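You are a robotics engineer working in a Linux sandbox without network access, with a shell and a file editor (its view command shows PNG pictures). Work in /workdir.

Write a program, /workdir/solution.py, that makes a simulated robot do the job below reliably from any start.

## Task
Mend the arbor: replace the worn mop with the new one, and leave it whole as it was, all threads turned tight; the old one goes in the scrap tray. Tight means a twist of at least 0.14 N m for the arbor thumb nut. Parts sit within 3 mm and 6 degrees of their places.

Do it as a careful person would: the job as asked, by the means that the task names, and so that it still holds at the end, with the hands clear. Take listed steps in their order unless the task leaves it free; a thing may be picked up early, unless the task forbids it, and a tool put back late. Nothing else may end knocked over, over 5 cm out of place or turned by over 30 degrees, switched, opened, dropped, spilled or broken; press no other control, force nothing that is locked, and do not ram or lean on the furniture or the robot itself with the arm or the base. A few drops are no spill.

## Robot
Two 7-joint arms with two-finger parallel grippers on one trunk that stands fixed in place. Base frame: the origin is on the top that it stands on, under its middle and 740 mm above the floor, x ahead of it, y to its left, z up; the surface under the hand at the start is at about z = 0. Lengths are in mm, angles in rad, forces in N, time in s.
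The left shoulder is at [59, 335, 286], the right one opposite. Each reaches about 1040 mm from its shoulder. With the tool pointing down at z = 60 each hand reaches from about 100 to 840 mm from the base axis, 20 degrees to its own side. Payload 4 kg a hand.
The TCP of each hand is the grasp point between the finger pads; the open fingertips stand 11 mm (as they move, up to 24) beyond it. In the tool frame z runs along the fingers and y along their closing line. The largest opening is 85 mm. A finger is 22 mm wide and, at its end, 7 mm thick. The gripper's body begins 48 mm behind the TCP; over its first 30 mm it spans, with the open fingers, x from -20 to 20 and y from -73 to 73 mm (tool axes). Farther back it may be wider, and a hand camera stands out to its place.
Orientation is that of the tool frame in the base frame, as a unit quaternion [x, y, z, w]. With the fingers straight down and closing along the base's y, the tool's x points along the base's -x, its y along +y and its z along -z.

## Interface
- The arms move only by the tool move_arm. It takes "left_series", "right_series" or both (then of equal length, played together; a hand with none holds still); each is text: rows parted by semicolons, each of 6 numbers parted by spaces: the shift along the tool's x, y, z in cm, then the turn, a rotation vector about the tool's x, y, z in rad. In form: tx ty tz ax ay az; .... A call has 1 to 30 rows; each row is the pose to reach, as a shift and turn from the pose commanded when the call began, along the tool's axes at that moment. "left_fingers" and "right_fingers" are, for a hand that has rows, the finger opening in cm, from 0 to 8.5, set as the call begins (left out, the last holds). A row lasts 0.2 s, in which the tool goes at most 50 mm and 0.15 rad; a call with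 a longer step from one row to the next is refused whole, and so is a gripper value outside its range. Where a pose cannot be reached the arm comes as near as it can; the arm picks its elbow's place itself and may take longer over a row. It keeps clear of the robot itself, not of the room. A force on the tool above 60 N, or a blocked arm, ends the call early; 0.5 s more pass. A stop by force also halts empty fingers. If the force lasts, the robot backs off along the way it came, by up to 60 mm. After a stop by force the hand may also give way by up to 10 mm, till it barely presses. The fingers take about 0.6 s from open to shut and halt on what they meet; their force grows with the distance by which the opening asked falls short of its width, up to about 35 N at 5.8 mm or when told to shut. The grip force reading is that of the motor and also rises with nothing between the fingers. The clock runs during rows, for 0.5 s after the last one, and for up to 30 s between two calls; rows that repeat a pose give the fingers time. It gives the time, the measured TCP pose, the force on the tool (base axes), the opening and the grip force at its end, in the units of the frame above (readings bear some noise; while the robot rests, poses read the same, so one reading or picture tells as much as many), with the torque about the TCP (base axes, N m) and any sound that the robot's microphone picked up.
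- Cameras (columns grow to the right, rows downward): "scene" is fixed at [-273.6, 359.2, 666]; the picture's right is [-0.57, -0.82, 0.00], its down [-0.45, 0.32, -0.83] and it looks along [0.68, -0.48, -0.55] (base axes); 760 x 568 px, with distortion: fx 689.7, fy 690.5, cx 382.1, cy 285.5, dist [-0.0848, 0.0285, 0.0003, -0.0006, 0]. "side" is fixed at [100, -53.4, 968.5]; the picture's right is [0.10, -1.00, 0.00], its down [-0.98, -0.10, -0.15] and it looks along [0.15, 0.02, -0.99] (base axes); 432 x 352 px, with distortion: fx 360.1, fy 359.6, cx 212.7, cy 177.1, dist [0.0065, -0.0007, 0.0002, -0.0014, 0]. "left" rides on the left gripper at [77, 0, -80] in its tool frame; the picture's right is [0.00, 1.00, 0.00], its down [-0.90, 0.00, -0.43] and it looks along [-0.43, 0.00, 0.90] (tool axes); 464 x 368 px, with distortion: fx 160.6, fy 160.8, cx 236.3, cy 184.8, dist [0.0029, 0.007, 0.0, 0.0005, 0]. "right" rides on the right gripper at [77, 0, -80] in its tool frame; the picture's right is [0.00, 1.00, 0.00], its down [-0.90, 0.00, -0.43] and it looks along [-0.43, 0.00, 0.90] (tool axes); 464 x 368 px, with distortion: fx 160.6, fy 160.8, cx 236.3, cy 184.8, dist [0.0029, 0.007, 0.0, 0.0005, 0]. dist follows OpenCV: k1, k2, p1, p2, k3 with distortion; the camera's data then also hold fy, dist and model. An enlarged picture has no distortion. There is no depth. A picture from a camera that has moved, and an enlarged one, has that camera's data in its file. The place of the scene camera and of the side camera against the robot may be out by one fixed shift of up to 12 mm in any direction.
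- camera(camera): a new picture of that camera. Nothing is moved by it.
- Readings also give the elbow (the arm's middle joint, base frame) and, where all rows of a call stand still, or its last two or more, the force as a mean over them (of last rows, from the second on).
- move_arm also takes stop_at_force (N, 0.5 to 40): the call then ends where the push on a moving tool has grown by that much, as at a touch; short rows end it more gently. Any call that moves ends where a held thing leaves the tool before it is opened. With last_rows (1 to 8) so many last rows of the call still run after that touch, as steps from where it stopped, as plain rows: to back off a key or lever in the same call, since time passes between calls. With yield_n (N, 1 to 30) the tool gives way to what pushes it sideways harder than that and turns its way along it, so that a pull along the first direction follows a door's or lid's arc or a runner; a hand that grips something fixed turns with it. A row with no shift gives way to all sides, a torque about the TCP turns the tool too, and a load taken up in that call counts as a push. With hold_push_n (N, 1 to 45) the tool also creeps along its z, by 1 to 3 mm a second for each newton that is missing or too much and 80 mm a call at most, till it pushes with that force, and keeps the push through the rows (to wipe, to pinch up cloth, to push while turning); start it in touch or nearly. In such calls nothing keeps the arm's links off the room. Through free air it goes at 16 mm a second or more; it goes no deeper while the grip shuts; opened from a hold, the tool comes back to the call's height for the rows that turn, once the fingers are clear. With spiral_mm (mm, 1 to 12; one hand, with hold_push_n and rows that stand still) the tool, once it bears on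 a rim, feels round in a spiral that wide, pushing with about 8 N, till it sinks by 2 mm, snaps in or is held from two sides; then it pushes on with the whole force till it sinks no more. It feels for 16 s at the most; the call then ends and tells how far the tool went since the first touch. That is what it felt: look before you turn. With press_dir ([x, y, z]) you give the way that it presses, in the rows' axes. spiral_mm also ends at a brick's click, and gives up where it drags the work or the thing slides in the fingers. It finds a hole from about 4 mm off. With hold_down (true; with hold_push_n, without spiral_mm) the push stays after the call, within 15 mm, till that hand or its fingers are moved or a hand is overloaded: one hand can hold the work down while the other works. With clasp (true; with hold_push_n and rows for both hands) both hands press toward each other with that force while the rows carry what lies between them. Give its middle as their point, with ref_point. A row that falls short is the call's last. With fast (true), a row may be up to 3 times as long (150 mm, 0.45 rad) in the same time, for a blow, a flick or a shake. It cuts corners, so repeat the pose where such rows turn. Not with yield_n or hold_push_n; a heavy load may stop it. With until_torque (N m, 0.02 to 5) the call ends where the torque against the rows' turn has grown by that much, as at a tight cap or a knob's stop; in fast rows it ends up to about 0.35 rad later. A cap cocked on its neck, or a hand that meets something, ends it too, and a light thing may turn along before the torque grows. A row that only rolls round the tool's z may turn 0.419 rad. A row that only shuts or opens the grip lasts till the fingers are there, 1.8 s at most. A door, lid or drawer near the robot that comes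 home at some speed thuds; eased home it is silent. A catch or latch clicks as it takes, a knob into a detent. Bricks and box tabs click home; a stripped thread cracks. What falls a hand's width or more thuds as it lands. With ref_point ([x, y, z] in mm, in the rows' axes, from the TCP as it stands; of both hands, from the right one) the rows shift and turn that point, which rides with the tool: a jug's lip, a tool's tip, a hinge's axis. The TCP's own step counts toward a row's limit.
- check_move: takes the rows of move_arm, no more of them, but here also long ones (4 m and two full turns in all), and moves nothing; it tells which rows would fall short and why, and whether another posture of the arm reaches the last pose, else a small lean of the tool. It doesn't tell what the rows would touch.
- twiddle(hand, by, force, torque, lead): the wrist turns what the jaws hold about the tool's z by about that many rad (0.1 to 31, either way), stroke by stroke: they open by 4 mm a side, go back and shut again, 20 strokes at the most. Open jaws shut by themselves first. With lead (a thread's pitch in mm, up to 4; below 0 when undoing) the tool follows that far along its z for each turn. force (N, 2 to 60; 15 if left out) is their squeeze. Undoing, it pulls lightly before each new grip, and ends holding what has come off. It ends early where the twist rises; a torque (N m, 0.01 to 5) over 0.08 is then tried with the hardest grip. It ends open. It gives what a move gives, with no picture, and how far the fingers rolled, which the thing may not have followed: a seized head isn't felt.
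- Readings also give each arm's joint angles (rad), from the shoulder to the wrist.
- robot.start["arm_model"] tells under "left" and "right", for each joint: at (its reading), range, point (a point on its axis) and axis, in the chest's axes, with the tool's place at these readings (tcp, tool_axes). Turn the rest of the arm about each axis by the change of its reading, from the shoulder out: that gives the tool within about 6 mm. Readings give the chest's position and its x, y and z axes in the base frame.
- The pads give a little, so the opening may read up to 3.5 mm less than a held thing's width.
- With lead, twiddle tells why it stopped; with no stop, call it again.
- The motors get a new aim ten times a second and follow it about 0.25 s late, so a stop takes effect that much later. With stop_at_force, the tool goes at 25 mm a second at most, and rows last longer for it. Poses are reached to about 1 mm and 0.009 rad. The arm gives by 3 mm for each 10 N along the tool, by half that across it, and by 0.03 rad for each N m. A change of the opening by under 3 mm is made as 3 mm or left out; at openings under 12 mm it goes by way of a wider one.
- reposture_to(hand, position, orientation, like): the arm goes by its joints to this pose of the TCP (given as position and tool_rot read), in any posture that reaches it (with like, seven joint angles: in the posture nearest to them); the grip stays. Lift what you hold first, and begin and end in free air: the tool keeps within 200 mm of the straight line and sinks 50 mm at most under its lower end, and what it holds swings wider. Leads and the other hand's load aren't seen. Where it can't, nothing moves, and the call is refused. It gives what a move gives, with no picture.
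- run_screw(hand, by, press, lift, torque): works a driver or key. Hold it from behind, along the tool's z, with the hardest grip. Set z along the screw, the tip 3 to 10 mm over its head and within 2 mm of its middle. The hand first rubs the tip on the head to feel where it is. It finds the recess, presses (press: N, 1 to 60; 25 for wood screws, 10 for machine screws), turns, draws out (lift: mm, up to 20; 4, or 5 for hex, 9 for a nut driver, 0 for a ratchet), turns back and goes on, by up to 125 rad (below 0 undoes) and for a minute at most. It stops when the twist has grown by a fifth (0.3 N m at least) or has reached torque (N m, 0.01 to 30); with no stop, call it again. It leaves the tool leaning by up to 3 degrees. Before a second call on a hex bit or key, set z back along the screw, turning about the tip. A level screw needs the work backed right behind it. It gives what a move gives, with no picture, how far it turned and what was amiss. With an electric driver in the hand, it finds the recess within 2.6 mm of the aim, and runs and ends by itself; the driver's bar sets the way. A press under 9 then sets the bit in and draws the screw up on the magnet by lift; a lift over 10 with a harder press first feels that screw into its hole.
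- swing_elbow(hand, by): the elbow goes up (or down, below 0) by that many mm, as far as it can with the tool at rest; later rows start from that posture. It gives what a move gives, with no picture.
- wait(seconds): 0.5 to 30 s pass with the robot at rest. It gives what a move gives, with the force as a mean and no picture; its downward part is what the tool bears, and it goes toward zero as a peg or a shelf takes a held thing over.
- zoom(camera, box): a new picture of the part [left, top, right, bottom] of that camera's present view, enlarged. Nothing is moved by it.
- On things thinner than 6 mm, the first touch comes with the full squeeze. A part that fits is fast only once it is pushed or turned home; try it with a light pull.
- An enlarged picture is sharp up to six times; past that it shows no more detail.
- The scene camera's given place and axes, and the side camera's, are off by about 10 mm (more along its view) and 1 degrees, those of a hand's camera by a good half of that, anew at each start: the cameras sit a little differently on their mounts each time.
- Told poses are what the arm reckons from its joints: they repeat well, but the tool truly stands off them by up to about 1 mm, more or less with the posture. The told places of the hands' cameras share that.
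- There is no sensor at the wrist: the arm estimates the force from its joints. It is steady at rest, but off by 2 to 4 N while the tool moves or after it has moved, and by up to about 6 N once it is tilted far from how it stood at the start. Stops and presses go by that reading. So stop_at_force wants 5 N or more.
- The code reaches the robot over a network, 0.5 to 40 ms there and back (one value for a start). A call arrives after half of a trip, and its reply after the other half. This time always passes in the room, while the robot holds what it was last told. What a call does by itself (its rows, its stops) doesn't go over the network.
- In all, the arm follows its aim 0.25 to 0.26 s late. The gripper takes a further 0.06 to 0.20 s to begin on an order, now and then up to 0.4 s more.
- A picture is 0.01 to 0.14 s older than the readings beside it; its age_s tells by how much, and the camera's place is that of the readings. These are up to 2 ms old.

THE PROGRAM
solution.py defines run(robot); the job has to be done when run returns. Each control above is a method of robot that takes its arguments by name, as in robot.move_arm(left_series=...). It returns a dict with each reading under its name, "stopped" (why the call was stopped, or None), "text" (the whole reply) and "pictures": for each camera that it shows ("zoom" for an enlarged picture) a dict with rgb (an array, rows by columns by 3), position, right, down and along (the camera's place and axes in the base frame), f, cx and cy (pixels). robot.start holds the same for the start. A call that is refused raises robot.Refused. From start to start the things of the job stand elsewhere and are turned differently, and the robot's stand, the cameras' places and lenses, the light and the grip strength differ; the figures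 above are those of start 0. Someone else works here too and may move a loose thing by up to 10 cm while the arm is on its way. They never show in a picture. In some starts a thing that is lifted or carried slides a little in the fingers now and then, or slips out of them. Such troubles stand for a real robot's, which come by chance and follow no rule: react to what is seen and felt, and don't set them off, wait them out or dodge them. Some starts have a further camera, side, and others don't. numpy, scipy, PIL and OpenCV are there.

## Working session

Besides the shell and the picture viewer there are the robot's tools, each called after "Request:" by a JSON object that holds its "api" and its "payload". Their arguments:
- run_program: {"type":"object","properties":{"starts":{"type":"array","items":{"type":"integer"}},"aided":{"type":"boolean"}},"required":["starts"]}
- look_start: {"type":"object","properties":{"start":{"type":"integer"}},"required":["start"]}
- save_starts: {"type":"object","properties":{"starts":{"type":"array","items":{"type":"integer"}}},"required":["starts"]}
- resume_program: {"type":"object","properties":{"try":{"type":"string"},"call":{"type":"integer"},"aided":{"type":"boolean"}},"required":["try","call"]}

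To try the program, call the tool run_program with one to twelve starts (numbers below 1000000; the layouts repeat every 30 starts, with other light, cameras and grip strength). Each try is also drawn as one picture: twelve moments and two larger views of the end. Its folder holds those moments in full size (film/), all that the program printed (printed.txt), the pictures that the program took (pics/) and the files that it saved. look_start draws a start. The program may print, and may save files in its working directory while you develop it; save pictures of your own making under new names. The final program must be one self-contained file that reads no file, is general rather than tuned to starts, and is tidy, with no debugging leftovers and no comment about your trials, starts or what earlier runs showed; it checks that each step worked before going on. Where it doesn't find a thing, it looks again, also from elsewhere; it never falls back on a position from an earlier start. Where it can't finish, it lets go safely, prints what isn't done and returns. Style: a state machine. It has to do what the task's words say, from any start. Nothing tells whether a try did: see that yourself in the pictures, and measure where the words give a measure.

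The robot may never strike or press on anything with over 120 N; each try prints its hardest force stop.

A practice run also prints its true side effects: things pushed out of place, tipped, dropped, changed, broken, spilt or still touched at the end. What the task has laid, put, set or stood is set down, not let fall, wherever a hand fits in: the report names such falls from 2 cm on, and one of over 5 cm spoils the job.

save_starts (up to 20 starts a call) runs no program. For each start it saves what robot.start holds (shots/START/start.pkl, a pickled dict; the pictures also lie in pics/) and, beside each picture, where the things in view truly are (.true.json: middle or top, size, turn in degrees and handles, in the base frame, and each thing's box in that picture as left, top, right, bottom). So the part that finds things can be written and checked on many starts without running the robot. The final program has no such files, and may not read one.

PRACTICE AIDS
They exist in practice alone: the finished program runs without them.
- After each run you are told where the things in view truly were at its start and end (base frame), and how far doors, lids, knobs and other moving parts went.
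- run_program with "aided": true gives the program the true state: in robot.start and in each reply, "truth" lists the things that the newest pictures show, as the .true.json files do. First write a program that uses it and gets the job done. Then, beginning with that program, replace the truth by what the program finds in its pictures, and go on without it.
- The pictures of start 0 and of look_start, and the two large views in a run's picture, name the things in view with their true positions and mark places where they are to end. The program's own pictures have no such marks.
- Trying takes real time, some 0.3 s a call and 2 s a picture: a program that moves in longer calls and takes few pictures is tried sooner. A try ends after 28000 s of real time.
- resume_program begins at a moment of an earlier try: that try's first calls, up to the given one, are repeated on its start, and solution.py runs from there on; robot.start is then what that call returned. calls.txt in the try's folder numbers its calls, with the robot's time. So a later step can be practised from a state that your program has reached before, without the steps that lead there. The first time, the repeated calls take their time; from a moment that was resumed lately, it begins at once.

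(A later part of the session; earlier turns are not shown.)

```bash
cd /workdir; cat src/20_arm.py src/30_survey.py src/35_room.py
```

```text
# ---------------------------------------------------------------- the arm and its camera

SHOULDER = np.array([59.0, -335.0])                 # the right one; the right arm does the work
OVERVIEW = np.array([300.0, 30.0, 300.0])
ROLL_STEP = 0.2


def series(rows):
    return ";".join(" ".join(f"{value:.5f}" for value in row) for row in rows)


def turn_between(axes, other):
    """The turn from one set of tool axes to another, as a rotation vector about the first."""
    return Rotation.from_matrix(axes.T @ other).as_rotvec()


def bearing(point, shoulder=SHOULDER):
    return math.atan2(point[1] - shoulder[1], point[0] - shoulder[0])


def yaw_range(point):
    """The yaws that the wrist can take over a point."""
    return bearing(point) - math.radians(350), bearing(point) - math.radians(25)


class Dropped(Exception):
    """What the fingers carried is no longer between them."""


class Arm:
    """The right arm. Rows count from the commanded pose, so that pose is tracked as `aim`."""

    def __init__(self, robot):
        self.robot = robot
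        self.lens = robot.start["pictures"]["right"]
        self.mount = np.zeros(6)
        self.yaw = 0.0
        self.load = None                            # the width of what is being carried
        self.read(robot.start)
        self.adopt_measured()

    def read(self, reply):
        self.position = np.array(reply["right_position"], float)
        self.axes = Rotation.from_quat(reply["right_tool_rot"]).as_matrix()
        self.force = np.array(reply["right_wrist_force"], float)
        self.twist = reply["right_moment"][2]
        self.gap = reply["right_finger_gap"]
        self.elbow = np.array(reply["right_elbow"], float)
        self.stopped = reply["stopped"]

    def set_aim(self, position, yaw, normal):
        self.aim, self.yaw, self.normal = np.array(position, float), yaw, unit(normal)
        self.aim_axes = tool_axes(self.yaw, self.normal)

    def adopt_measured(self):
        normal = -self.axes[:, 2]
        self.set_aim(self.position, self.yaw - turn_between(tool_axes(self.yaw, normal), self.axes)[2], normal)

    def call(self, rows, opening=None, **options):
        if opening is not None:
            options["right_fingers"] = round(opening / 10, 2)
            self.load = None
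        self.read(self.robot.move_arm(right_series=series(rows), **options))
        if self.load and (self.gap < self.load - 6 or "left the tool" in (self.stopped or "")):
            self.load = None
            self.adopt_measured()
            raise Dropped

    def move(self, position, yaw=None, normal=None, step=45.0, rest=0, **options):
        """Go to a pose along a straight line. False if the tool did not get there.

        With `rest` it then stands still for so many rows, and has to be in free air.
        """
        start = np.r_[self.aim, self.yaw, self.normal]
        way = np.r_[position, self.yaw if yaw is None else yaw,
                    self.normal if normal is None else normal] - start
        passed = [tool_axes(pose[3], unit(pose[4:])) for pose in np.linspace(start, start + way, 17)]
        turn = 16 * max(np.linalg.norm(turn_between(*pair)) for pair in zip(passed, passed[1:]))
        count = max(1, math.ceil(np.linalg.norm(way[:3]) / step), math.ceil(turn / 0.135))
        poses = [start + way * min(1.0, (i + 1) / count) for i in range(count + rest)]
        for batch in np.array_split(poses, math.ceil(len(poses) / (21 if turn > 2.8 else 30))):
            self.call([np.r_[self.aim_axes.T @ (pose[:3] - self.aim) / 10,
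                             turn_between(self.aim_axes, tool_axes(pose[3], unit(pose[4:])))]
                       for pose in batch], **options)
            end = batch[-1]
            if self.stopped:
                end = start + way * ((self.position - start[:3]) @ way[:3]) / max(way[:3] @ way[:3], 1e-6)
            self.set_aim(end[:3], end[3], end[4:])
            if self.stopped:
                if "row's line" not in self.stopped:
                    self.adopt_measured()
                return False
        return self.follow_measured() if rest else True

    def follow_measured(self):
        """Keep the tracked aim from drifting, without taking over the scatter of one landing."""
        miss, twist = self.position - self.aim, turn_between(self.aim_axes, self.axes)
        if np.linalg.norm(miss) > 3 or np.linalg.norm(twist) > 0.03:
            self.adopt_measured()
            return False
        self.aim = self.aim + 0.3 * miss
        self.aim_axes = self.aim_axes @ rotation(0.25 * twist)
        return True

    def roll(self, angle, step=ROLL_STEP, rest=0, **options):
        """Turn about the tool's z, counter-clockwise from above, by less than a full turn."""
        count = max(1, math.ceil(abs(angle) / step))
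        turns = angle * np.minimum(1, np.arange(1, count + rest + 1) / count)
        done = 0.0
        for batch in np.array_split(turns, math.ceil(len(turns) / 30)):
            self.call([[0, 0, 0, 0, 0, done - turn] for turn in batch], **options)
            turned = batch[-1] - done
            if self.stopped:
                halfway = self.aim_axes @ rotation([0, 0, -turned / 2])
                turned = turned / 2 - turn_between(halfway, self.axes)[2]
            self.yaw += turned
            self.aim_axes = self.aim_axes @ rotation([0, 0, -turned])
            done += turned
            if self.stopped:
                return False
        return True

    def grip(self, opening):
        self.call([np.zeros(6)], opening=opening)

    def feel_in(self):
        """Feel round for the pin that the held part bears on, and push the part down over it."""
        self.call([np.zeros(6)] * 2, hold_push_n=8, spiral_mm=4)
        self.adopt_measured()

    def unfold(self):
        """Go to the overview pose in the plain posture, from which the whole table is in reach."""
        self.move(at(self.aim, max(self.aim[2], 230)))
        self.move(OVERVIEW + [0, -60, 20], normal=UP, rest=1)
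        heading = bearing(OVERVIEW)
        try:
            self.read(self.robot.reposture_to(
                hand="right", position=OVERVIEW.tolist(), orientation=[0.0, 1.0, 0.0, 0.0],
                like=[heading, 0.35, 0.0, 1.45, 0.0, 1.35, math.pi - heading]))
            self.set_aim(OVERVIEW, 0.0, UP)
        except self.robot.Refused:
            pass
        self.move(OVERVIEW, 0.0, UP, rest=1)

    def zoom(self, box):
        reply = self.robot.zoom(camera="right", box=[int(round(side)) for side in box])
        return View(reply["pictures"]["zoom"], self.position, self.mount)

    def look(self, points, radius):
        """An enlarged picture of all that lies within `radius` of the points."""
        place, axes = camera_pose(self.position, self.axes, self.mount)
        local = (np.atleast_2d(points) - place) @ axes.T
        depth = np.maximum(local[:, 2:], 20.0)
        pixels = [self.lens["cx"], self.lens["cy"]] + self.lens["f"] * local[:, :2] / depth
        margin = self.lens["f"] * radius * np.linalg.norm(local, axis=1, keepdims=True) / depth ** 2
        low, high = (pixels - margin).min(0), (pixels + margin).max(0)
        frame = np.array(self.lens["rgb"].shape[1::-1])
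        half = frame / 2 * np.clip(np.max((high - low) / frame), 1 / 6, 1)
        middle = np.clip((low + high) / 2, half, frame - half)
        return self.zoom([*(middle - half), *(middle + half)])


def park_left_hand(robot):
    """Draw the idle hand back from the work and out to its own side, elbow and all."""
    shoulder = SHOULDER * [1, -1]
    start = np.array(robot.start["left_position"])
    axes = Rotation.from_quat(robot.start["left_tool_rot"]).as_matrix()
    corners = [start, [345, start[1], 290], [320, 580, 290], [200, 640, 290]]
    places = np.vstack([np.linspace(a, b, count + 1)[1:] for a, b, count in zip(corners, corners[1:], (6, 17, 6))])
    reply = robot.move_arm(left_series=series(
        np.r_[axes.T @ (place - start) / 10, axes.T @ UP * (bearing(place, shoulder) - bearing(start, shoulder))]
        for place in places))
    try:
        robot.reposture_to(hand="left", position=reply["left_position"], orientation=reply["left_tool_rot"],
                           like=[-bearing(places[-1], shoulder), 0.25, 0.0, 1.7, 0.0, 1.2,
                                 math.pi + bearing(start, shoulder)])
    except robot.Refused:
        pass


# ---------------------------------------------------------------- the table from above

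class TableMap:
    """The table in cells, sorted by colour. Rows run along x, columns along y."""

    CORNER, SHAPE, CELL, LEVEL = np.array([60.0, -540.0]), (290, 580), 2.0, 10.0
    TILES = ([0, 0, 260, 210], [204, 0, 464, 210])  # of the hand camera, clear of the fingers

    def __init__(self, views):
        self.eye = views[0].place
        self.seen = np.zeros(self.SHAPE, bool)
        tone = np.zeros(self.SHAPE + (3,))
        for view in views:
            top, seen = view.top_view(self.CORNER, self.SHAPE, self.LEVEL, self.CELL)
            top, overlap = np.log(top + 3), seen & self.seen
            if overlap.any():
                top += np.median((tone - top)[overlap], 0)
            tone[seen & ~self.seen] = top[seen & ~self.seen]
            self.seen |= seen
        red, green, blue = np.moveaxis(tone, -1, 0)
        colour = np.stack([red - green, blue - green, green], -1)
        self.colour = colour - np.median(colour[self.seen], 0)
        redder, bluer, lighter = np.moveaxis(self.colour, -1, 0)
        greener = np.exp(lighter) * (1 - np.exp(blue - green))      # glare leaves this as it is
        greener -= np.median(greener[self.seen])

        self.green = self.seen & (red < green - 0.04) & (greener > 0.17)
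        self.red = self.seen & (red > green + 0.45) & (red > blue + 0.45)
        self.bare = (self.seen & ~self.green
                     & (np.abs(redder) < 0.16) & (np.abs(bluer) < 0.17) & (np.abs(lighter) < 0.65))
        self.coloured_like = {
            NEW_MOP: (np.abs(red - green - 0.03) < 0.11) & (red < blue + 0.33) & (lighter > 0.25),
            WORN_MOP: (redder > 0.22) & (bluer > -0.35) & (lighter < 0.25) & ~self.red,
            FLANGE: (redder > 0.11) & (redder < 0.4) & (bluer > -0.05) & (lighter > -0.6),
            COLLAR: (lighter < -0.6) & ~self.red,
            NUT: (redder > 0.25) & (bluer < -0.36) & ~self.red}

    def point(self, cell, z):
        """The place at height z that shows in a cell."""
        ray = at(self.CORNER + np.asarray(cell) * self.CELL, self.LEVEL) - self.eye
        return self.eye + ray * (z - self.eye[2]) / ray[2]

    def behind(self, point):
        """The place on the table that a raised point hides."""
        return self.eye + (point - self.eye) * (self.LEVEL - self.eye[2]) / (point[2] - self.eye[2])

    def share(self, mask, outer, inner=0.0):
        """How much of a disc or ring about each cell lies in the mask."""
        reach = int(outer / self.CELL)
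        radius = np.hypot(*np.mgrid[-reach:reach + 1, -reach:reach + 1]) * self.CELL
        disc = ((radius <= outer) & (radius >= inner)).astype(np.float32)
        return cv2.filter2D(mask.astype(np.float32), -1, disc / disc.sum())

    def peaks(self, score, least, z, apart, count=3):
        found = []
        while len(found) < count and score.max() > least:
            cell = np.unravel_index(score.argmax(), score.shape)
            found.append(self.point(cell, z))
            cv2.circle(score, (int(cell[1]), int(cell[0])), int(apart / self.CELL), 0.0, -1)
        return found

    def arbors(self):
        """Green plates with something standing in the middle, the likeliest first."""
        score = (self.share(self.green, 62, 30) + 0.3 * self.share(~self.green & ~self.bare, 25)
                 - self.share(self.green, 100, 75) - self.share(self.coloured_like[NEW_MOP] & self.seen, 100, 75))
        return self.peaks(score, 0.45, BASE_HEIGHT, 90)

    def blots(self, part):
        """Patches of a loose part's colour and size, the likeliest first."""
        mask, size = self.coloured_like[part] & self.seen, part.radius
        score = (self.share(mask, 0.9 * size, 0.45 * size) - self.share(mask | ~self.seen, size + 16, size + 7)
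                 - self.share(self.coloured_like[NEW_MOP] & self.seen, size + 45, size + 25))
        return self.peaks(score, 0.25, part.height + 4, size + 15, count=4)

    def tray(self):
        """The middle of the red tray, if all of it shows."""
        solid = (self.share(self.red, 6) > 0.5).astype(np.uint8)
        count, labels, stats, _ = cv2.connectedComponentsWithStats(solid)
        if count < 2:
            return None
        cells = np.argwhere(labels == 1 + stats[1:, cv2.CC_STAT_AREA].argmax())
        middle, size, _ = cv2.minAreaRect(cells.astype(np.float32))
        return self.point(middle, 0.75 * TRAY_RIM) if min(size) * self.CELL > 110 else None

    def leaflet_foot(self):
        """Points along the foot of the white leaflet that stands at the back."""
        white = (self.share(self.coloured_like[NEW_MOP] & self.seen, 8) > 0.4).astype(np.uint8)
        count, labels, stats, _ = cv2.connectedComponentsWithStats(white)
        wide = [label for label in range(1, count) if stats[label, cv2.CC_STAT_WIDTH] * self.CELL > 90]
        sheet = np.isin(labels, wide)[:, ::10]
        sheet[:int((330 - self.CORNER[0]) / self.CELL)] = False
        return [self.point((rows.argmax(), 10 * i), 0.0) for i, rows in enumerate(sheet.T) if rows.any()]

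    def free_spots(self):
        """Places on the bare table, each with its distance from anything else."""
        bare = cv2.medianBlur(self.bare.astype(np.uint8), 3)
        room = cv2.distanceTransform(bare, cv2.DIST_L2, 5)[::3, ::3] * self.CELL
        cells = np.argwhere(room > 25)
        return self.CORNER + cells * 3 * self.CELL, room[tuple(cells.T)]


# ---------------------------------------------------------------- how the hand takes and lays a part

HAND = np.array([[0, -62, -63, 24], [0, 0, -63, 24], [0, 62, -63, 24],      # balls that cover its body,
                 [77, -32, -85, 24], [77, 0, -85, 24], [77, 32, -85, 24],   # its camera and the wrist:
                 [0, 0, -125, 42], [0, 0, -210, 50], [0, 0, -300, 55]])     # tool x, y, z and radius
ROBOT_FEET = [(0, 0, 95, 999), (60, 335, 65, 999), (60, -335, 65, 999)]     # x, y, radius, height
BACK_OF_BENCH = (1400, 0, 920, 999)
WRIST_LENGTH = 310.0
WRIST_NEAR, WRIST_FAR = 245.0, 520.0                # from the shoulder, for a hand that is free to lean
REACH_LOW, REACH_HIGH = 705.0, 660.0                # its limits over the table and at travelling height
TRAVEL = 200.0                                      # TCP height at which a held part clears the spindle
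UNDERHAND, OVERHAND = 0.58, 1.05                    # how far it can lean over a table, camera down and up

Pose = namedtuple("Pose", "place yaw normal")


def distance(a, b):
    return np.linalg.norm(np.asarray(a)[..., :2] - np.asarray(b)[..., :2], axis=-1)


def reach_normal(point):
    """The tool's lean that brings a point on the table within reach: none, but very near or far."""
    away = distance(point, SHOULDER)
    sine = np.clip((np.clip(away, WRIST_NEAR, REACH_LOW) - away) / WRIST_LENGTH, -0.55, 0.45)
    return at(unit(point[:2] - SHOULDER) * sine, math.sqrt(1 - sine ** 2))


def aloft(place, normal):
    """The place at travelling height over another, drawn in if the arm would not reach it."""
    too_far = max(0.0, distance(place + WRIST_LENGTH * normal, SHOULDER) - REACH_HIGH)
    return at(place[:2] - too_far * unit(place[:2] - SHOULDER), max(place[2], TRAVEL))


def leaned(yaw, angle):
    """The normal of a tool that leans toward its camera's side."""
    return UP * math.cos(angle) + tool_axes(yaw)[:, 0] * math.sin(angle)


def skew_of(part, axis):
    """By how much a held part leans toward the camera; all but the nut are alike either way up."""
    skew = math.atan2(axis[0], -axis[2])
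    return skew if part is NUT else (skew + 1.3) % math.pi - 1.3


def gripping_pose(part, fit, yaw):
    """Along its axis where it stands or leans, from above where it lies, aslant where it is upside down."""
    middle = middle_of(part, fit)
    if lean(fit.axis) < 36:
        normal = fit.axis if lean(fit.axis) else reach_normal(middle)
        return Pose(middle + (part.grip - part.height / 2) * normal, yaw, normal)
    if lean(fit.axis) < 150:
        normal = reach_normal(middle)
        return Pose(middle + 19 * normal, yaw, normal)
    normal = leaned(yaw, UNDERHAND)
    return Pose(middle + 13 * normal + 10 * UP, yaw, normal)


def laying_pose(part, hold, spot, yaw):
    """In which a part, held as `hold` tells in the tool frame, touches down as nearly upright as can be."""
    angle = -np.clip(skew_of(part, hold.axis), -UNDERHAND, OVERHAND)
    normal = leaned(yaw, angle) if abs(angle) > 0.07 else reach_normal(spot)
    axes = tool_axes(yaw, normal)
    return Pose(spot + resting_height(part, axes @ hold.axis) * UP - axes @ middle_of(part, hold), yaw, normal)


def strain(place, axes, things):
    """How ill a pose suits the arm: 0 where the hand clears all things and the wrist is at ease."""
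    things, balls = np.array(things), place + HAND[:, :3] @ axes.T
    clear = np.maximum(distance(balls[:, None], things) - things[:, 2], balls[:, 2:] - things[:, 3]) - HAND[:, 3:]
    wrist = place - WRIST_LENGTH * axes[:, 2]
    reach, outward = distance(wrist, SHOULDER), SHOULDER[1] - wrist[1]      # outward lies the room's wall
    return (0.5 * np.maximum(0, 15 - clear.min(0)).sum() + 0.2 * max(0, WRIST_NEAR - reach, reach - WRIST_FAR)
            + 0.3 * max(0, outward) + 8 * abs(axes[:2, 2] @ unit(place[:2] - SHOULDER)))


def pinch(place, axes, opening, things):
    """How far the open fingers come too close to low things, each (x, y, radius)."""
    return sum(max(0, 4 + thing[2] - (np.abs((thing[:2] - place[:2]) @ axes[:2, :2]) - [11, opening / 2 + 8]).max())
               for thing in things)
```

```bash
cd /workdir; sed -n 1,330p src/40_job.py
```

```text
# ---------------------------------------------------------------- the job

OVER_ARBOR = 185.0                                  # TCP height at which the empty fingers clear the nut
OVER_PART = 62.0                                    # over a loose part's middle, to look at it
SURVEY_POSES = (OVERVIEW, np.array([380.0, 190.0, 300.0]), np.array([380.0, -120.0, 300.0]))
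CALIBRATION_VIEWS = (((0, 0, 90), 0), ((0, 70, 60), 0), ((60, 0, 60), 0), ((0, -70, 60), 0),
                     ((0, 0, 45), 0), ((0, 0, 45), -math.pi))   # the nut in the tool frame; turn
FIRM = TIGHT + 0.07                                 # leaves room for the noise of the torque reading
SETBACKS = 4                                        # allowed for each state and part


class State(Enum):
    START = auto()
    FIND_ARBOR = auto()
    CALIBRATE = auto()
    PLAN = auto()
    LOCATE = auto()
    SEARCH = auto()
    GRASP = auto()
    UNSCREW = auto()
    LIFT = auto()
    SET_DOWN = auto()
    STAND_UP = auto()
    FIT_ON = auto()
    THREAD_ON = auto()
    SCREW_DOWN = auto()
    TIGHTEN = auto()
    CHECK_SEAT = auto()
    LOST = auto()
    INSPECT = auto()
    GIVE_UP = auto()
    REPORT = auto()
    DONE = auto()


class Job:
    """What is known of the work, and one method for each state; each returns the next state."""

    def __init__(self, robot):
        self.robot = robot
        self.arm = Arm(robot)
        self.state = State.START
        self.table = None                           # the latest survey
        self.arbor = None                           # x, y of the spindle
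        self.stack = list(OLD_STACK)                # what is on it, from below
        self.lying = {}                             # loose parts, as last seen
        self.part = NUT                             # the one being worked on
        self.hold = None                            # how it sits in the fingers, in the tool frame
        self.shunned = []                           # yaws at which it could not be gripped
        self.pegs = []
        self.nut_rise = 0.0                         # of the nut over its seat
        self.calibrated = self.scrapped = self.tight = False
        self.setbacks = Counter()

    def run(self):
        while self.state is not State.DONE:
            try:
                self.state = getattr(self, self.state.name.lower())()
            except Dropped:
                self.state = State.LOST
            except self.robot.Refused as refusal:
                print(f"a call was refused: {refusal}")
                self.state = State.REPORT if self.state is State.GIVE_UP else State.GIVE_UP

    @property
    def holding(self):
        return self.arm.load is not None

    def retry(self, state, trouble):
        print(f"{self.part.name}: {trouble}")
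        self.setbacks[self.state, self.part] += 1
        return state if self.setbacks[self.state, self.part] <= SETBACKS else State.GIVE_UP

    # ------------------------------------------------------------ moving

    def rise(self, **options):
        if self.arm.aim[2] < TRAVEL - 1:
            self.arm.move(aloft(self.arm.aim, self.arm.normal), **options)

    def travel(self, place, yaw, normal=UP, opening=None):
        """Go up, across and down to a pose in free air. False if something was in the way."""
        arm, above = self.arm, aloft(place, normal)
        if distance(place, arm.aim) > 12 or abs(yaw - arm.yaw) > 0.2:
            self.rise()
            if not arm.move(above, yaw, normal, rest=1, opening=opening) and not arm.stopped:
                arm.unfold()
                arm.move(above, yaw, normal, rest=1)
        if place[2] < arm.aim[2] - 20 and not arm.move(place, yaw, normal, step=5, opening=opening, stop_at_force=12):
            self.rise()
            return False
        return arm.move(place, yaw, normal, rest=1, opening=opening)

    def arbor_yaw(self):
        return yaw_range(self.arbor)[1]

    def tall_things(self):
        things = ROBOT_FEET + [BACK_OF_BENCH, (*self.arbor, 30, 145), (*self.arbor, 70, BASE_HEIGHT)]
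        tray = self.table.tray()
        return things if tray is None else things + [(*tray[:2], 80, TRAY_RIM)]

    def easiest(self, point, pose_at, axis=UP, liked=0.0):
        """Of the poses over a point, one for each yaw, that which suits a part with the given axis best."""
        part, tall = self.part, self.tall_things()
        low = self.pegs + [at(fit.top, other.radius) for other, fit in self.lying.items() if other is not part]

        def cost(pose):
            axes = tool_axes(pose.yaw, pose.normal)
            skew = skew_of(part, axes.T @ axis)
            return (abs(pose.yaw - liked) + strain(pose.place, axes, tall)
                    + 0.5 * pinch(pose.place, axes, part.opening, low)
                    + 20 * (abs(axis @ axes[:, 1]) + abs(axes[2, 1])) + 15 * max(0, -skew - UNDERHAND)
                    + sum(4 * max(0, 1 - abs(math.sin(pose.yaw - yaw)) / 0.7) for yaw in self.shunned))

        first, last = yaw_range(point)
        return min(map(pose_at, [np.clip(liked, first, last), *np.linspace(first, last, 66)]), key=cost)

    def grip_for(self, fit, liked):
        return self.easiest(fit.top, lambda yaw: gripping_pose(self.part, fit, yaw), fit.axis, liked)

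    def grips_part(self):
        return -4.5 < self.arm.gap - 2 * self.part.radius < 1.0

    # ------------------------------------------------------------ looking

    def map_from(self, place):
        self.travel(place, min(0.0, yaw_range(place)[1]), opening=None if self.holding else 85)
        return TableMap([self.arm.zoom(tile) for tile in TableMap.TILES])

    def sight(self, part, middle, anyhow=False, ground=None):
        """The part as seen close to `middle`, or None; with the picture."""
        view = self.arm.look(middle, part.radius + 16)
        fit = fit_part(view, part, middle, anyhow, ground)
        note("sight", part.name, middle, fit)
        return fit, view

    def sight_loose(self, middle):
        """The loose part in work, put exactly on its level if it rests on one, or None."""
        part = self.part
        fit, view = self.sight(part, middle, anyhow=True, ground=max(0.0, middle[2] - part.radius))
        if fit is None:
            return None
        middle = middle_of(part, fit)
        seen = middle[2] - SEEN_HIGH
        known = min(np.array(LEVELS) + resting_height(part, fit.axis), key=lambda z: abs(z - seen))
        on_level = abs(known - seen) < (6 if abs(fit.axis[2]) < 0.1 else 2.5)
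        fit = fit._replace(top=fit.top - middle + view.shifted(middle, known if on_level else seen))
        if part.radius > 20:
            self.pegs += find_pegs(view, part, fit)
        return fit

    def sight_stack(self):
        """Look whether the uppermost part is on the spindle, and note where the arbor stands."""
        part = self.stack[-1]
        fit, view = self.sight(part, at(self.arbor, self.underside(part) + part.height / 2))
        if fit is None:
            return False
        rise = fit.top[2] - SEEN_HIGH - part.seat - part.height
        if not -3.5 < rise < 3.5 + THREAD_LENGTH * (part is NUT):
            return False
        if part is NUT:
            self.nut_rise = min(rise, THREAD_LENGTH) if rise > 1 else 0.0
        self.arbor = view.shifted(fit.top, self.underside(part) + part.height)[:2]
        return True

    def underside(self, part):
        return part.seat + (self.nut_rise if part is NUT else 0)

    def sight_held(self):
        """Look how the part sits in the fingers now. False if it doesn't show."""
        arm, part = self.arm, self.part
        fit, view = self.sight(part, arm.position + arm.axes @ middle_of(part, self.hold), anyhow=True)
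        if fit is None:
            return False
        along = view.tool[:, 2]
        slid = (fit.top - view.tcp) @ along - self.hold.top[2]
        top = view.shifted(fit.top, fit.top @ along - slid / 2, along) if abs(slid) < 2 else fit.top
        self.hold = Fit(view.tool.T @ (top - view.tcp), view.tool.T @ fit.axis, fit.score)
        note("held", part.name, slid, self.hold)
        return True

    # ------------------------------------------------------------ states: getting ready

    def start(self):
        park_left_hand(self.robot)
        self.arm.unfold()
        return State.FIND_ARBOR

    def find_arbor(self):
        part = self.stack[-1]
        for pose in SURVEY_POSES:
            self.table = self.map_from(pose)
            for base in self.table.arbors():
                self.arbor = base[:2]
                top = at(base, self.underside(part) + part.height)
                self.travel(at(base, 230) - tool_axes(self.arbor_yaw())[:, 0] * 35 * self.holding, self.arbor_yaw())
                view = self.arm.look(top, part.radius + 45)
                guess = search_level(view, part.edges, top, 40)[0]
                fit = refine(view, part.edges, guess.top, UP, (8, 8, 15, 0), slack=1.5)
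                note("arbor", base, guess, fit)
                if fit.score > GOOD_FIT:
                    self.arbor = guess.top[:2]
                    return State.PLAN if self.calibrated else State.CALIBRATE
        return self.retry(State.FIND_ARBOR, "the arbor is not in sight")

    def calibrate(self):
        arm, yaw, sightings = self.arm, self.arbor_yaw(), []
        top = at(self.arbor, NUT.seat + NUT.height)
        for offset, turn in CALIBRATION_VIEWS:
            self.travel(top - tool_axes(yaw + turn) @ offset + 12 * UP, yaw + turn)
            view = arm.look(top, 32)
            fit = search_level(view, NUT.edges, top, 16)[0]
            for slack in (1.5, 1.0):
                fit = refine(view, NUT.edges, fit.top, UP, (8, 8, 15, 0), slack)
            if fit.score < GOOD_FIT:
                break
            sightings.append((view, view.axes @ (fit.top - view.place)))
            arm.mount, top, misses = solve_mount(sightings, top[2])
        if len(sightings) < len(CALIBRATION_VIEWS) or misses.max() > 1.5 or np.abs(arm.mount[:3]).max() > 30:
            arm.mount = np.zeros(6)
            return self.retry(State.FIND_ARBOR, "its views do not agree")
        note("mount", arm.mount[:3], np.degrees(arm.mount[3:]), top, misses)
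        self.arbor, self.calibrated = top[:2], True
        self.table = self.map_from(OVERVIEW)
        return State.PLAN

    def plan(self):
        if self.holding and abs(skew_of(self.part, self.hold.axis)) > 0.07:
            return State.STAND_UP
        if self.holding:
            return State.FIT_ON if self.belongs_next(self.part) else State.SET_DOWN
        if tuple(self.stack) != NEW_STACK[:len(self.stack)]:
            part = self.stack[-1]
        elif not self.scrapped:
            part = WORN_MOP
        elif tuple(self.stack) != NEW_STACK:
            part = NEW_STACK[len(self.stack)]
        elif not self.tight:
            part = NUT
        else:
            return State.INSPECT
        if part is not self.part:
            self.part, self.shunned, self.pegs = part, [], []
        return State.LOCATE

    def belongs_next(self, part):
        return (*self.stack, part) == NEW_STACK[:len(self.stack) + 1]

    # ------------------------------------------------------------ states: taking a part

    def locate(self):
        part = self.part
        if part in self.stack:
            self.travel(at(self.arbor, OVER_ARBOR), self.arbor_yaw(), opening=part.opening)
            return State.GRASP if self.sight_stack() else self.retry(State.FIND_ARBOR, "not where it was")
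        if part not in self.lying:
            return State.SEARCH
        if not self.approach(self.lying.pop(part)):
            return self.retry(State.SEARCH, "not where it was")
        return State.GRASP

    def approach(self, fit):
        """Bring the open hand over a loose part that is thought to lie so, turned so that it can be gripped."""
        arm, part = self.arm, self.part
        yaw, other_side_tried = self.grip_for(fit, 0.0).yaw, False
        for _ in range(5):
            middle = middle_of(part, fit)
            if not self.travel(middle + OVER_PART * UP, yaw, reach_normal(middle), part.opening):
                return False
            seen = self.sight_loose(middle)
            if seen is None and other_side_tried:
                return False
            if seen is None:
                self.shunned.append(yaw)
                yaw, other_side_tried = self.grip_for(fit, yaw).yaw, True
                self.shunned.pop()
                continue
            fit, yaw = seen, self.grip_for(seen, arm.yaw).yaw
            if distance(middle_of(part, fit), middle) < 6 and abs(yaw - arm.yaw) < 0.3:
                self.lying[part] = fit
                return True
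        return False

    def approach_upright(self, spot):
        return self.approach(Fit(spot + self.part.height * UP, UP, 0.0))

    def search(self):
        for pose in SURVEY_POSES:
            self.table = self.map_from(pose)
            taken = [at(fit.top, 20) for fit in self.lying.values()]
            taken += [at(self.table.behind(at(self.arbor, z)), 35) for z in (70, 100, 130)]
            taken += [(x, y, radius + 30) for x, y, radius, _ in ROBOT_FEET]
            for spot in self.table.blots(self.part):
                note("blot", spot, min(distance(spot, other) - other[2] for other in taken))
                if all(distance(spot, other) > other[2] for other in taken) and self.approach_upright(at(spot, 4)):
                    return State.PLAN
        return self.retry(State.SEARCH, "not in sight")

    def grasp(self):
        arm, part = self.arm, self.part
        if part in self.stack:
            fit = Fit(at(self.arbor, self.underside(part) + part.height), UP, 1.0)
            place, yaw, normal = gripping_pose(part, fit, arm.yaw)
        else:
            fit = self.lying[part]
            place, yaw, normal = self.grip_for(fit, arm.yaw)
        above = place + normal * (arm.aim[2] - place[2]) / normal[2]
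        arm.move(above, yaw, normal)
        arm.move(place + 12 * normal, step=5, stop_at_force=8) and arm.move(place, step=2, stop_at_force=7)
        if np.linalg.norm(arm.position - place) < 3:
            arm.move(place, rest=1)
            arm.grip(0)
            if self.grips_part():
                self.hold = Fit(arm.axes.T @ (fit.top - arm.position) * [1, 0, 1],
                                unit(arm.axes.T @ fit.axis * [1, 0, 1]), 1.0)
                if part is NUT and part in self.stack:
                    return State.UNSCREW if WORN_MOP in self.stack else State.THREAD_ON
                return State.LIFT
            arm.grip(part.opening)
        arm.move(above, step=10)
        self.shunned.append(yaw)
        return self.retry(State.LOCATE, "the fingers did not get round it")

    def nut_comes_free(self):
        """Pull lightly: a nut that is off its thread follows the hand."""
        arm, start = self.arm, self.arm.aim
        before = arm.position[2]
        arm.move(start + 4.5 * UP, step=1.5)
        if arm.position[2] - before > 2.5 and self.grips_part():
```

```bash
cd /workdir; sed -n 330,620p src/40_job.py; cat dbg.py; cat hook_drop.py; cat ed.py; cat rs.py
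```

```text
        if arm.position[2] - before > 2.5 and self.grips_part():
            return True
        arm.move(start)
        return False

    def regrip_nut(self, yaw):
        arm = self.arm
        arm.grip(NUT.opening)
        arm.roll(yaw - arm.yaw, rest=1)
        arm.follow_measured()
        arm.move(at(self.arbor, self.underside(NUT) + NUT.grip), rest=1)
        arm.grip(0)
        return self.grips_part()

    def unscrew(self):
        arm = self.arm
        first, last = yaw_range(self.arbor)
        for _ in range(12):
            if not self.regrip_nut(first):
                break
            arm.roll(last - first)
            self.nut_rise = min(THREAD_LENGTH, self.nut_rise + PITCH * (arm.yaw - first) / math.tau)
            if self.nut_comes_free():
                self.nut_rise = THREAD_LENGTH
                return State.LIFT
        self.let_go()
        return self.retry(State.LOCATE, "it does not come off")

    def let_go(self):
        self.arm.grip(self.part.opening)
        self.arm.move(self.arm.aim + 40 * self.arm.normal, step=10)

    def slide_to(self, z, step, force):
        """Slide the held part along the spindle; where it binds, ease it to each side in turn."""
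        arm, middle = self.arm, self.arm.aim
        for side in ((0.7, 0), (-0.7, 0), (0, 0.7), (0, -0.7), (0, 0)):
            if arm.move(at(arm.aim, z), step=step, stop_at_force=force) and abs(arm.position[2] - z) < 2:
                return True
            arm.move(at(middle[:2] + side, arm.position[2]))
        return False

    def lift(self):
        arm, part = self.arm, self.part
        arm.load = arm.gap
        if part in self.stack:
            self.stack.pop()
            if not self.slide_to(SPINDLE_TIP + part.grip + 8, 4, 12):
                self.stack.append(part)
                arm.move(at(arm.aim, self.underside(part) + part.grip), step=2, stop_at_force=7)
                self.let_go()
                return self.retry(State.LOCATE, "it binds on the spindle")
        else:
            del self.lying[part]
            arm.move(arm.aim + 25 * arm.normal, step=8)
        self.rise(step=25)
        return State.PLAN

    # ------------------------------------------------------------ states: putting it down or on

    def free_spots(self, room_wanted):
        """Places on the bare table, and for each a cost that is lowest where it is roomy and handy."""
        spots, room = self.table.free_spots()
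        for part, fit in self.lying.items():
            room = np.minimum(room, distance(spots, fit.top) - part.radius)
        away = distance(spots, self.arbor)
        shortfalls = (room_wanted - room, 115 - away, spots[:, 0] - 420, 190 - distance(spots, [0, 0]),
                      3 * (255 - distance(spots, SHOULDER)))
        return np.c_[spots, np.zeros(len(spots))], 0.05 * away + np.maximum(0, shortfalls).sum(0)

    def find_tray(self):
        """The middle of the tray's floor, from a fresh look close by."""
        tray = self.table.tray()
        for pose in (None, *SURVEY_POSES):
            if pose is not None:
                self.table = self.map_from(pose)
                tray = self.table.tray()
            if tray is not None:
                tray = self.map_from(at(tray + [45, 0, 0], TRAVEL)).tray()
            if tray is not None:
                return at(tray, TRAY_FLOOR)
        return None

    def lay(self, pose):
        """Lower the held part until it touches, and let go. False if something was in the way."""
        if not self.travel(pose.place + 14 * UP, pose.yaw, pose.normal):
            self.table = self.map_from(OVERVIEW)
            return False
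        self.arm.move(pose.place - 7 * UP, step=1, stop_at_force=5)
        self.let_go()
        return True

    def set_down(self):
        part = self.part
        spots, cost = self.free_spots(50)
        spot = self.find_tray() if part is WORN_MOP else spots[cost.argmin()]
        if spot is None:
            return self.retry(State.SET_DOWN, "the tray is not in sight")
        if not self.lay(self.easiest(spot, lambda yaw: laying_pose(part, self.hold, spot, yaw))):
            return self.retry(State.SET_DOWN, "its place is taken")
        fit = self.sight_loose(spot + part.height / 2 * UP)
        if fit is None:
            return State.LOST
        self.lying[part] = fit
        self.scrapped |= part is WORN_MOP
        return State.PLAN

    def stand_up(self):
        """Lay a part that sits askew in the fingers with a leaning hand; a nut upside down takes two goes."""
        part, tall = self.part, self.tall_things()
        spots, costs = self.free_spots(70)
        choices = []
        for yaw in np.arange(-7, 2, 0.25):
            offset, _, normal = laying_pose(part, self.hold, np.zeros(3), yaw)
            axes = tool_axes(yaw, normal)
            choices += [(costs[i] + 4 * strain(spots[i] + offset, axes, tall), i, yaw)
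                        for i in np.flatnonzero(costs < costs.min() + 35)[::5]
                        if yaw_range(spots[i])[0] + 0.5 < yaw < yaw_range(spots[i])[1] - 0.5]
        _, i, yaw = min(choices)
        note("stand", min(choices), spots[i], self.hold, skew_of(part, self.hold.axis))
        pose = laying_pose(part, self.hold, spots[i], yaw)
        if not self.lay(pose):
            return self.retry(State.STAND_UP, "there is no room to stand it up")
        self.rise()
        axis = tool_axes(yaw, pose.normal) @ self.hold.axis
        axis = unit(at(axis, 0)) if 60 < lean(axis) < 120 else UP
        self.lying[part] = Fit(spots[i] + resting_height(part, axis) * UP + part.height / 2 * axis, axis, 0.0)
        return self.retry(State.PLAN, "laid down to stand it upright")

    def fit_on(self):
        arm, part, yaw = self.arm, self.part, self.arbor_yaw()
        self.travel(at(self.arbor, TRAVEL - 5) - 35 * tool_axes(yaw)[:, 0], yaw)
        if not self.sight_stack():
            return self.retry(State.FIND_ARBOR, "the arbor has moved")
        tip = at(self.arbor, SPINDLE_TIP)
        fit = refine(arm.look(tip, 15), SPINDLE_EDGES, tip, UP, (1.5, 1.5, 0, 0))
        note("tip", tip, fit)
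        if fit.score > GOOD_FIT and distance(fit.top, tip) < 1.5:
            tip = fit.top
        if not self.sight_held():
            return self.retry(State.SET_DOWN, "it does not show in the fingers")
        if abs(skew_of(part, self.hold.axis)) > 0.07:
            return State.STAND_UP
        touch = tip + part.height / 2 * UP - tool_axes(yaw) @ middle_of(part, self.hold)
        touch = touch + OFFSET  # note
        seat = touch[2] - SPINDLE_TIP + part.seat + THREAD_LENGTH * (part is NUT)
        arm.move(touch + 15 * UP)
        arm.move(touch + 4 * UP, step=5, rest=2)
        arm.move(touch - 7 * UP, step=1, stop_at_force=8)
        note("entered", touch[2] - arm.position[2])
        if arm.position[2] > touch[2] - 2.2:
            arm.feel_in()
            note("felt", touch[2] - arm.position[2])
        if seat + 4 < arm.position[2] < touch[2] - 2.2:
            self.slide_to(seat + 4, 3, 10) and arm.move(at(arm.aim, seat - 6), step=1, stop_at_force=7)
        note("seated", arm.position[2] - seat)
        if arm.position[2] > seat + 1.5:
            self.slide_to(touch[2] + 8, 4, 12)
            return self.retry(State.FIT_ON, "it caught on the spindle")
        self.stack.append(part)
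        if part is NUT:
            arm.load, self.nut_rise = None, THREAD_LENGTH
            return State.THREAD_ON
        self.let_go()
        return State.CHECK_SEAT

    def check_seat(self):
        self.travel(at(self.arbor, OVER_ARBOR), self.arbor_yaw())
        if not self.sight_stack():
            return self.retry(State.FIND_ARBOR, "it does not show on its seat")
        if self.part is NUT and self.nut_rise:
            self.tight = False
            return self.retry(State.PLAN, "it is not down on the collar")
        return State.PLAN

    # ------------------------------------------------------------ states: screwing the nut on

    def stroke_down(self):
        """Turn the nut clockwise as far as the wrist goes, or until it resists."""
        arm, start = self.arm, self.arm.yaw
        arm.roll(yaw_range(self.arbor)[0] + 0.1 - start, until_torque=0.22 if self.nut_rise < 2 * PITCH else 0.45)
        self.nut_rise = max(0.0, self.nut_rise - PITCH * (start - arm.yaw) / math.tau)

    def twist_on_nut(self):
        """Turn on a little and let go: the fall of the torque reading is the twist that the nut bore."""
        arm = self.arm
        arm.roll(-0.06, step=0.04, rest=2)
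        loaded = arm.twist
        arm.grip(NUT.opening)
        arm.roll(0.0, rest=1)
        note("twist", loaded - arm.twist, self.nut_rise)
        return loaded - arm.twist

    def thread_on(self):
        arm = self.arm
        for _ in range(4):
            arm.move(arm.aim - 1.5 * UP)
            self.stroke_down()
            arm.move(at(arm.aim, arm.position[2]))
            if not self.nut_comes_free():
                return State.SCREW_DOWN
            arm.move(arm.aim - 7 * UP, step=1, stop_at_force=6)
            self.nut_rise = THREAD_LENGTH
            if not self.regrip_nut(self.arbor_yaw()):
                break
        self.let_go()
        return self.retry(State.LOCATE, "it does not catch the thread")

    def screw_down(self):
        arm = self.arm
        first, last = yaw_range(self.arbor)
        for _ in range(30):
            if not self.regrip_nut(last if arm.yaw < first + 0.9 else arm.yaw):
                break
            self.stroke_down()
            if (arm.stopped or not self.nut_rise) and self.twist_on_nut() > FIRM:
                return State.TIGHTEN
        self.let_go()
        return self.retry(State.LOCATE, "it does not run down")

    def tighten(self):
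        """Try again with a fresh grip: a tight nut resists as soon as the pads have settled on its knurl."""
        self.nut_rise = 0.0
        if self.regrip_nut(self.arbor_yaw()):
            self.stroke_down()
            if self.arm.yaw > self.arbor_yaw() - 0.8 and self.twist_on_nut() > FIRM:
                self.tight = True
                self.let_go()
                return State.CHECK_SEAT
        return self.retry(State.SCREW_DOWN, "it still turns")

    def lost(self):
        part = self.part
        self.lying.pop(part, None)
        if self.belongs_next(part) or (*self.stack, part) == OLD_STACK[:len(self.stack) + 1]:
            self.stack.append(part)
            self.travel(at(self.arbor, TRAVEL), self.arbor_yaw(), opening=85)
            if self.sight_stack():
                return self.retry(State.PLAN, "it slipped out onto the spindle")
            self.stack.pop()
        return self.retry(State.SEARCH, "it slipped out")

    # ------------------------------------------------------------ states: the end

    def inspect(self):
        self.part = WORN_MOP
        tray = self.find_tray()
        if tray is None or not self.approach_upright(tray):
            self.scrapped = False
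            self.lying.pop(WORN_MOP, None)
            return self.retry(State.SEARCH, "it does not show in the tray")
        self.travel(OVERVIEW, 0.0, opening=85)
        return State.REPORT

    def give_up(self):
        if self.holding:
            spots, costs = self.free_spots(50)
            spot = spots[costs.argmin()]
            self.lay(self.easiest(spot, lambda yaw: laying_pose(self.part, self.hold, spot, yaw)))
        elif self.grips_part():
            self.let_go()
        self.travel(OVERVIEW, 0.0)
        return State.REPORT

    def report(self):
        undone = [f"the {part.name} is not on the arbor" for part in NEW_STACK if part not in self.stack]
        undone += ["the worn mop is not in the scrap tray"] * (not self.scrapped)
        undone += ["the thumb nut has not been turned tight"] * (not self.tight)
        print("Not done: " + "; ".join(undone) + "." if undone else
              "The arbor is mended and the worn mop lies in the scrap tray.")
        return State.DONE


def find_pegs(view, part, fit):
    """Pegs of the board that show beside a part, as (x, y, radius)."""
    found = search_level(view, PEG_EDGES, at(fit.top, PEG_TOP), 50, count=12)
    return [at(peg.top, 3) for peg in found if peg.score > 0.48 and distance(peg.top, fit.top) > part.radius]


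def run(robot):
    Job(robot).run()


# ================================================================ development aid (not in the final program)
import pickle as _pickle, sys as _sys, traceback as _tb, builtins as _b
np.set_printoptions(precision=2, suppress=True, linewidth=220, legacy='1.25')
_LOG = []
_TRUTH = {}
_TRACE = []
_PARTS = ("arbor thumb nut", "arbor collar", "arbor flange", "worn mop", "new mop")


def _fmt(a):
    if isinstance(a, float):
        return "%.2f" % a
    if isinstance(a, tuple):
        return "(" + " ".join(_fmt(x) for x in a) + ")"
    return str(a)


def note(*a):
    _TRACE.append("    NOTE " + " ".join(_fmt(x) for x in a))


def print(*a):
    _TRACE.append("PRINT " + " ".join(str(x) for x in a))
    _b.print(*a)


class _Spy:
    def __init__(self, robot):
        self._robot = robot
        self.start = robot.start
        self.Refused = robot.Refused
        self.n = 0
        self.last = robot.start
        self.state = None
        self._truth(robot.start)

    def _truth(self, r):
        for t in r.get("truth") or []:
            if "centre" not in t or "yaw" not in t or t["name"] == "arbor flange" and abs(t["centre"][2] - 62) < 1.5:
                continue
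            old = _TRUTH.get(t["name"])
            if old and t["name"] not in _PARTS and (np.linalg.norm(np.array(old["centre"]) - t["centre"]) > 2.5 or abs(old["yaw"] - t["yaw"]) > 2.5) and t["name"] in ("polishing arbor", "scrap tray", "mop peg board", "arbor leaflet"):
                _TRACE.append(f"MOVED {t['name']} {old['centre']} {old['yaw']} -> {t['centre']} {t['yaw']}")
            elif old and t["name"] in _PARTS and np.linalg.norm(np.array(old["centre"]) - t["centre"]) > 3 and "right_position" in self.last and np.linalg.norm(np.array(t["centre"]) - self.last["right_position"]) > 40:
                _TRACE.append(f"MOVED {t['name']} {old['centre']} -> {t['centre']} tilt {t['tilt']}")
            _TRUTH[t["name"]] = t

    def __getattr__(self, name):
        def call(**k):
            f = _sys._getframe(1)
            who = []
            while f and len(who) < 30 and f.f_code.co_name != "run":
                who.append(f.f_code.co_name); f = f.f_back
            job = f.f_locals.get("self") if f else None
            if job is not None and (job.state, job.part) != self.state:
                self.state = (job.state, job.part)
                _TRACE.append(f"STATE {job.state.name} {job.part.name} after {self.n}")
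            r = getattr(self._robot, name)(**k)
            self.n += 1
            if name in ("zoom", "camera"):
                self._truth(r)
                p = list(r["pictures"].values())[0]
                q = dict(p); q["rgb"] = cv2.imencode(".jpg", p["rgb"], [cv2.IMWRITE_JPEG_QUALITY, 97, cv2.IMWRITE_JPEG_SAMPLING_FACTOR, cv2.IMWRITE_JPEG_SAMPLING_FACTOR_444])[1]
                _LOG.append(dict(n=self.n, pic=q, tcp=self.last["right_position"], gap=self.last["right_finger_gap"], truth=r.get("truth"), box=k.get("box"), who=who,
                                 mount=job.arm.mount.copy() if job else None, state=self.state and (self.state[0].name, self.state[1].name)))
                _TRACE.append(f"  #{self.n} picture {len(_LOG) - 1} {k.get('box')}")
            elif "right_position" in r:
                self.last = r
                self._truth(r)
                M = Rotation.from_quat(r["right_tool_rot"]).as_matrix()
                extra = [l for l in r["text"].split("\n") if not l.startswith(("time", "left_", "right_", "chest", "left joints", "right joints", "stopped"))]
                tr = [(t["name"].split()[-1][:3] if "mop" not in t["name"] else t["name"][:3], t["centre"], t["yaw"], t["tilt"]) for t in r.get("truth") or [] if t["name"] in _PARTS and np.linalg.norm(np.array(t["centre"]) - r["right_position"]) < 32]
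                opts = {a: b for a, b in k.items() if "series" not in a and b is not None} if name == "move_arm" else name
                _TRACE.append(" ".join(str(x) for x in (f"  #{self.n} t{r['time']}", who[1] if len(who) > 1 else "", opts or "", r["right_position"], "yaw %.1f" % math.degrees(math.atan2(-M[1, 0], -M[0, 0])), "lean %.1f" % lean(-M[:, 2]),
                      "F", r["right_wrist_force"], "Mz", r["right_moment"][2], "gap", r["right_finger_gap"], r["right_finger_force"], "j7", r["right_joint angles"][6], "E", [round(x) for x in r["right_elbow"]], "j3", r["right_joint angles"][2], ("STOP " + r["stopped"][:110]) if r["stopped"] else "", extra or "", tr or "")))
            return r
        return call


OFFSET = np.zeros(3)
_RESUME = None
_SNAPS = {}
_BYNAME = {p.name: p for p in OLD_STACK + NEW_STACK}


def _plain(x):
    if isinstance(x, Part): return ("P", x.name)
    if isinstance(x, State): return ("S", x.name)
    if isinstance(x, Fit): return ("F", [_plain(y) for y in x])
    if isinstance(x, TableMap): return ("T", _plain({k: v for k, v in x.__dict__.items() if k != "colour"}))
    if isinstance(x, Counter): return ("C", [])
    if isinstance(x, dict): return ("D", [(_plain(k), _plain(v)) for k, v in x.items()])
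    if isinstance(x, list): return ("L", [_plain(y) for y in x])
    return ("V", x)


def _rich(x):
    k, v = x
    if k == "P": return _BYNAME[v]
    if k == "S": return State[v]
    if k == "F": return Fit(*[_rich(y) for y in v])
    if k == "T":
        t = TableMap.__new__(TableMap); t.__dict__.update(_rich(v)); return t
    if k == "C": return Counter()
    if k == "D": return {_rich(a): _rich(b) for a, b in v}
    if k == "L": return [_rich(y) for y in v]
    return v


def _snap(job, n):
    import zlib
    arm = {k: v for k, v in job.arm.__dict__.items() if k != "robot"}
    arm["lens"] = dict(cx=arm["lens"]["cx"], cy=arm["lens"]["cy"], f=arm["lens"]["f"], rgb=np.zeros(arm["lens"]["rgb"].shape[:2] + (0,)))
    _SNAPS[n] = zlib.compress(_pickle.dumps((_plain({k: v for k, v in job.__dict__.items() if k not in ("robot", "arm")}), arm)))


def _hook(job):
    pass


def _start(robot):
    import zlib, base64
    if _RESUME is None:
        job = Job(robot)
    else:
        robot.n, blob = _RESUME
        state, arm = _pickle.loads(zlib.decompress(base64.b64decode(blob)))
        job = Job.__new__(Job); job.__dict__.update(_rich(state)); job.robot = robot
        job.arm = Arm.__new__(Arm); job.arm.__dict__.update(arm); job.arm.robot = robot
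        robot.last = dict(right_position=job.arm.position.tolist(), right_finger_gap=job.arm.gap)
    for s in State:
        if s is not State.DONE:
            def wrapped(f=getattr(job, s.name.lower())):
                _snap2(job, robot.n); return f()
            _WRAP[s.name.lower()] = wrapped
    job.__class__ = type("Job", (Job,), {k: (lambda self, w=w: w()) for k, w in _WRAP.items()})
    _hook(job)
    job.run()


_WRAP = {}


def _snap2(job, n):
    if n not in _SNAPS: _snap(job, n)


def run(robot):
    try:
        _start(_Spy(robot))
    except Exception:
        _TRACE.append("CRASH " + _tb.format_exc())
        _b.print(_tb.format_exc()[-600:])
    finally:
        _pickle.dump(_LOG, open("log.pkl", "wb"))
        _pickle.dump(_SNAPS, open("snaps.pkl", "wb"))
        open("trace.txt", "w").write("\n".join(_TRACE) + "\n")

def _hook(job):
    rng = np.random.default_rng(int(abs(job.robot.start["right_position"][0] * 1000 + job.robot.start["right_wrist_force"][0] * 77 + job.robot.start["pictures"]["right"]["rgb"].sum())))
    plain = Arm.move
    count = Counter()
    def move(self, position, yaw=None, normal=None, **k):
        length = np.linalg.norm(position - self.aim)
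        over_tip = job.arbor is not None and distance(self.aim, job.arbor) < 8 and distance(position, job.arbor) < 8
        if self.load and not over_tip and count[job.part] < 1 and job.state in (State.LIFT, State.SET_DOWN, State.FIT_ON) and rng.random() < length / 450:
            count[job.part] += 1
            f = rng.random()
            plain(self, self.aim + f * (position - self.aim), None if yaw is None else self.yaw + f * (yaw - self.yaw), **k)
            _TRACE.append(f"PRINT DROP {job.part.name} at {self.position}")
            self.grip(min(85, self.gap + 6))
            self.grip(0)
            self.adopt_measured()
            raise Dropped
        return plain(self, position, yaw, normal, **k)
    Arm.move = move
    job.__class__.thread_on = lambda self: State.DONE
def sub(f,a,b):
    s=open(f).read(); assert s.count(a)==1,(f,a,s.count(a)); open(f,'w').write(s.replace(a,b))
def between(f,a,b,new):
    s=open(f).read(); i=s.index(a); j=s.index(b,i); open(f,'w').write(s[:i]+new+s[j:])
J='src/40_job.py'; S='src/30_survey.py'; R='src/35_room.py'; A='src/20_arm.py'; P='src/05_parts.py'; VI='src/10_vision.py'
"""python rs.py PREFIX : summary of runs"""
import sys,glob,re
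for d in sorted(glob.glob(f'runs/{sys.argv[1]}_start*')):
    T=open(d+'/trace.txt').read()
    E=[(eval(m[2]),m[1]) for m in re.finditer(r'#(\d+) t.* E (\[[^\]]*\])',T)]
    ey=min(E,key=lambda e:e[0][1]); ez=min(E,key=lambda e:e[0][2]); ex=max(E,key=lambda e:e[0][0])
    hp=re.findall(r'hardest press[^\']*',T)
    print(d[5:],'Eymin',ey,'Ezmin',ez,'Exmax',ex,'twist',re.findall(r'NOTE twist (\S+)',T)[-2:],hp[-1:] )
    print('    entered',re.findall(r'NOTE entered (\S+)',T),'felt',re.findall(r'NOTE felt (\S+)',T),'seated',re.findall(r'NOTE seated (\S+)',T),'slid',re.findall(r'NOTE held [a-z ]+ (\S+)',T))
    n=0
    for l in T.split('\n'):
        m=re.match(r'  #(\d+)',l)
        if m:n=m[1]
        if l.startswith(('PRINT','MOVED','CRASH')) and 'mended' not in l: print('   ',n,l)
```

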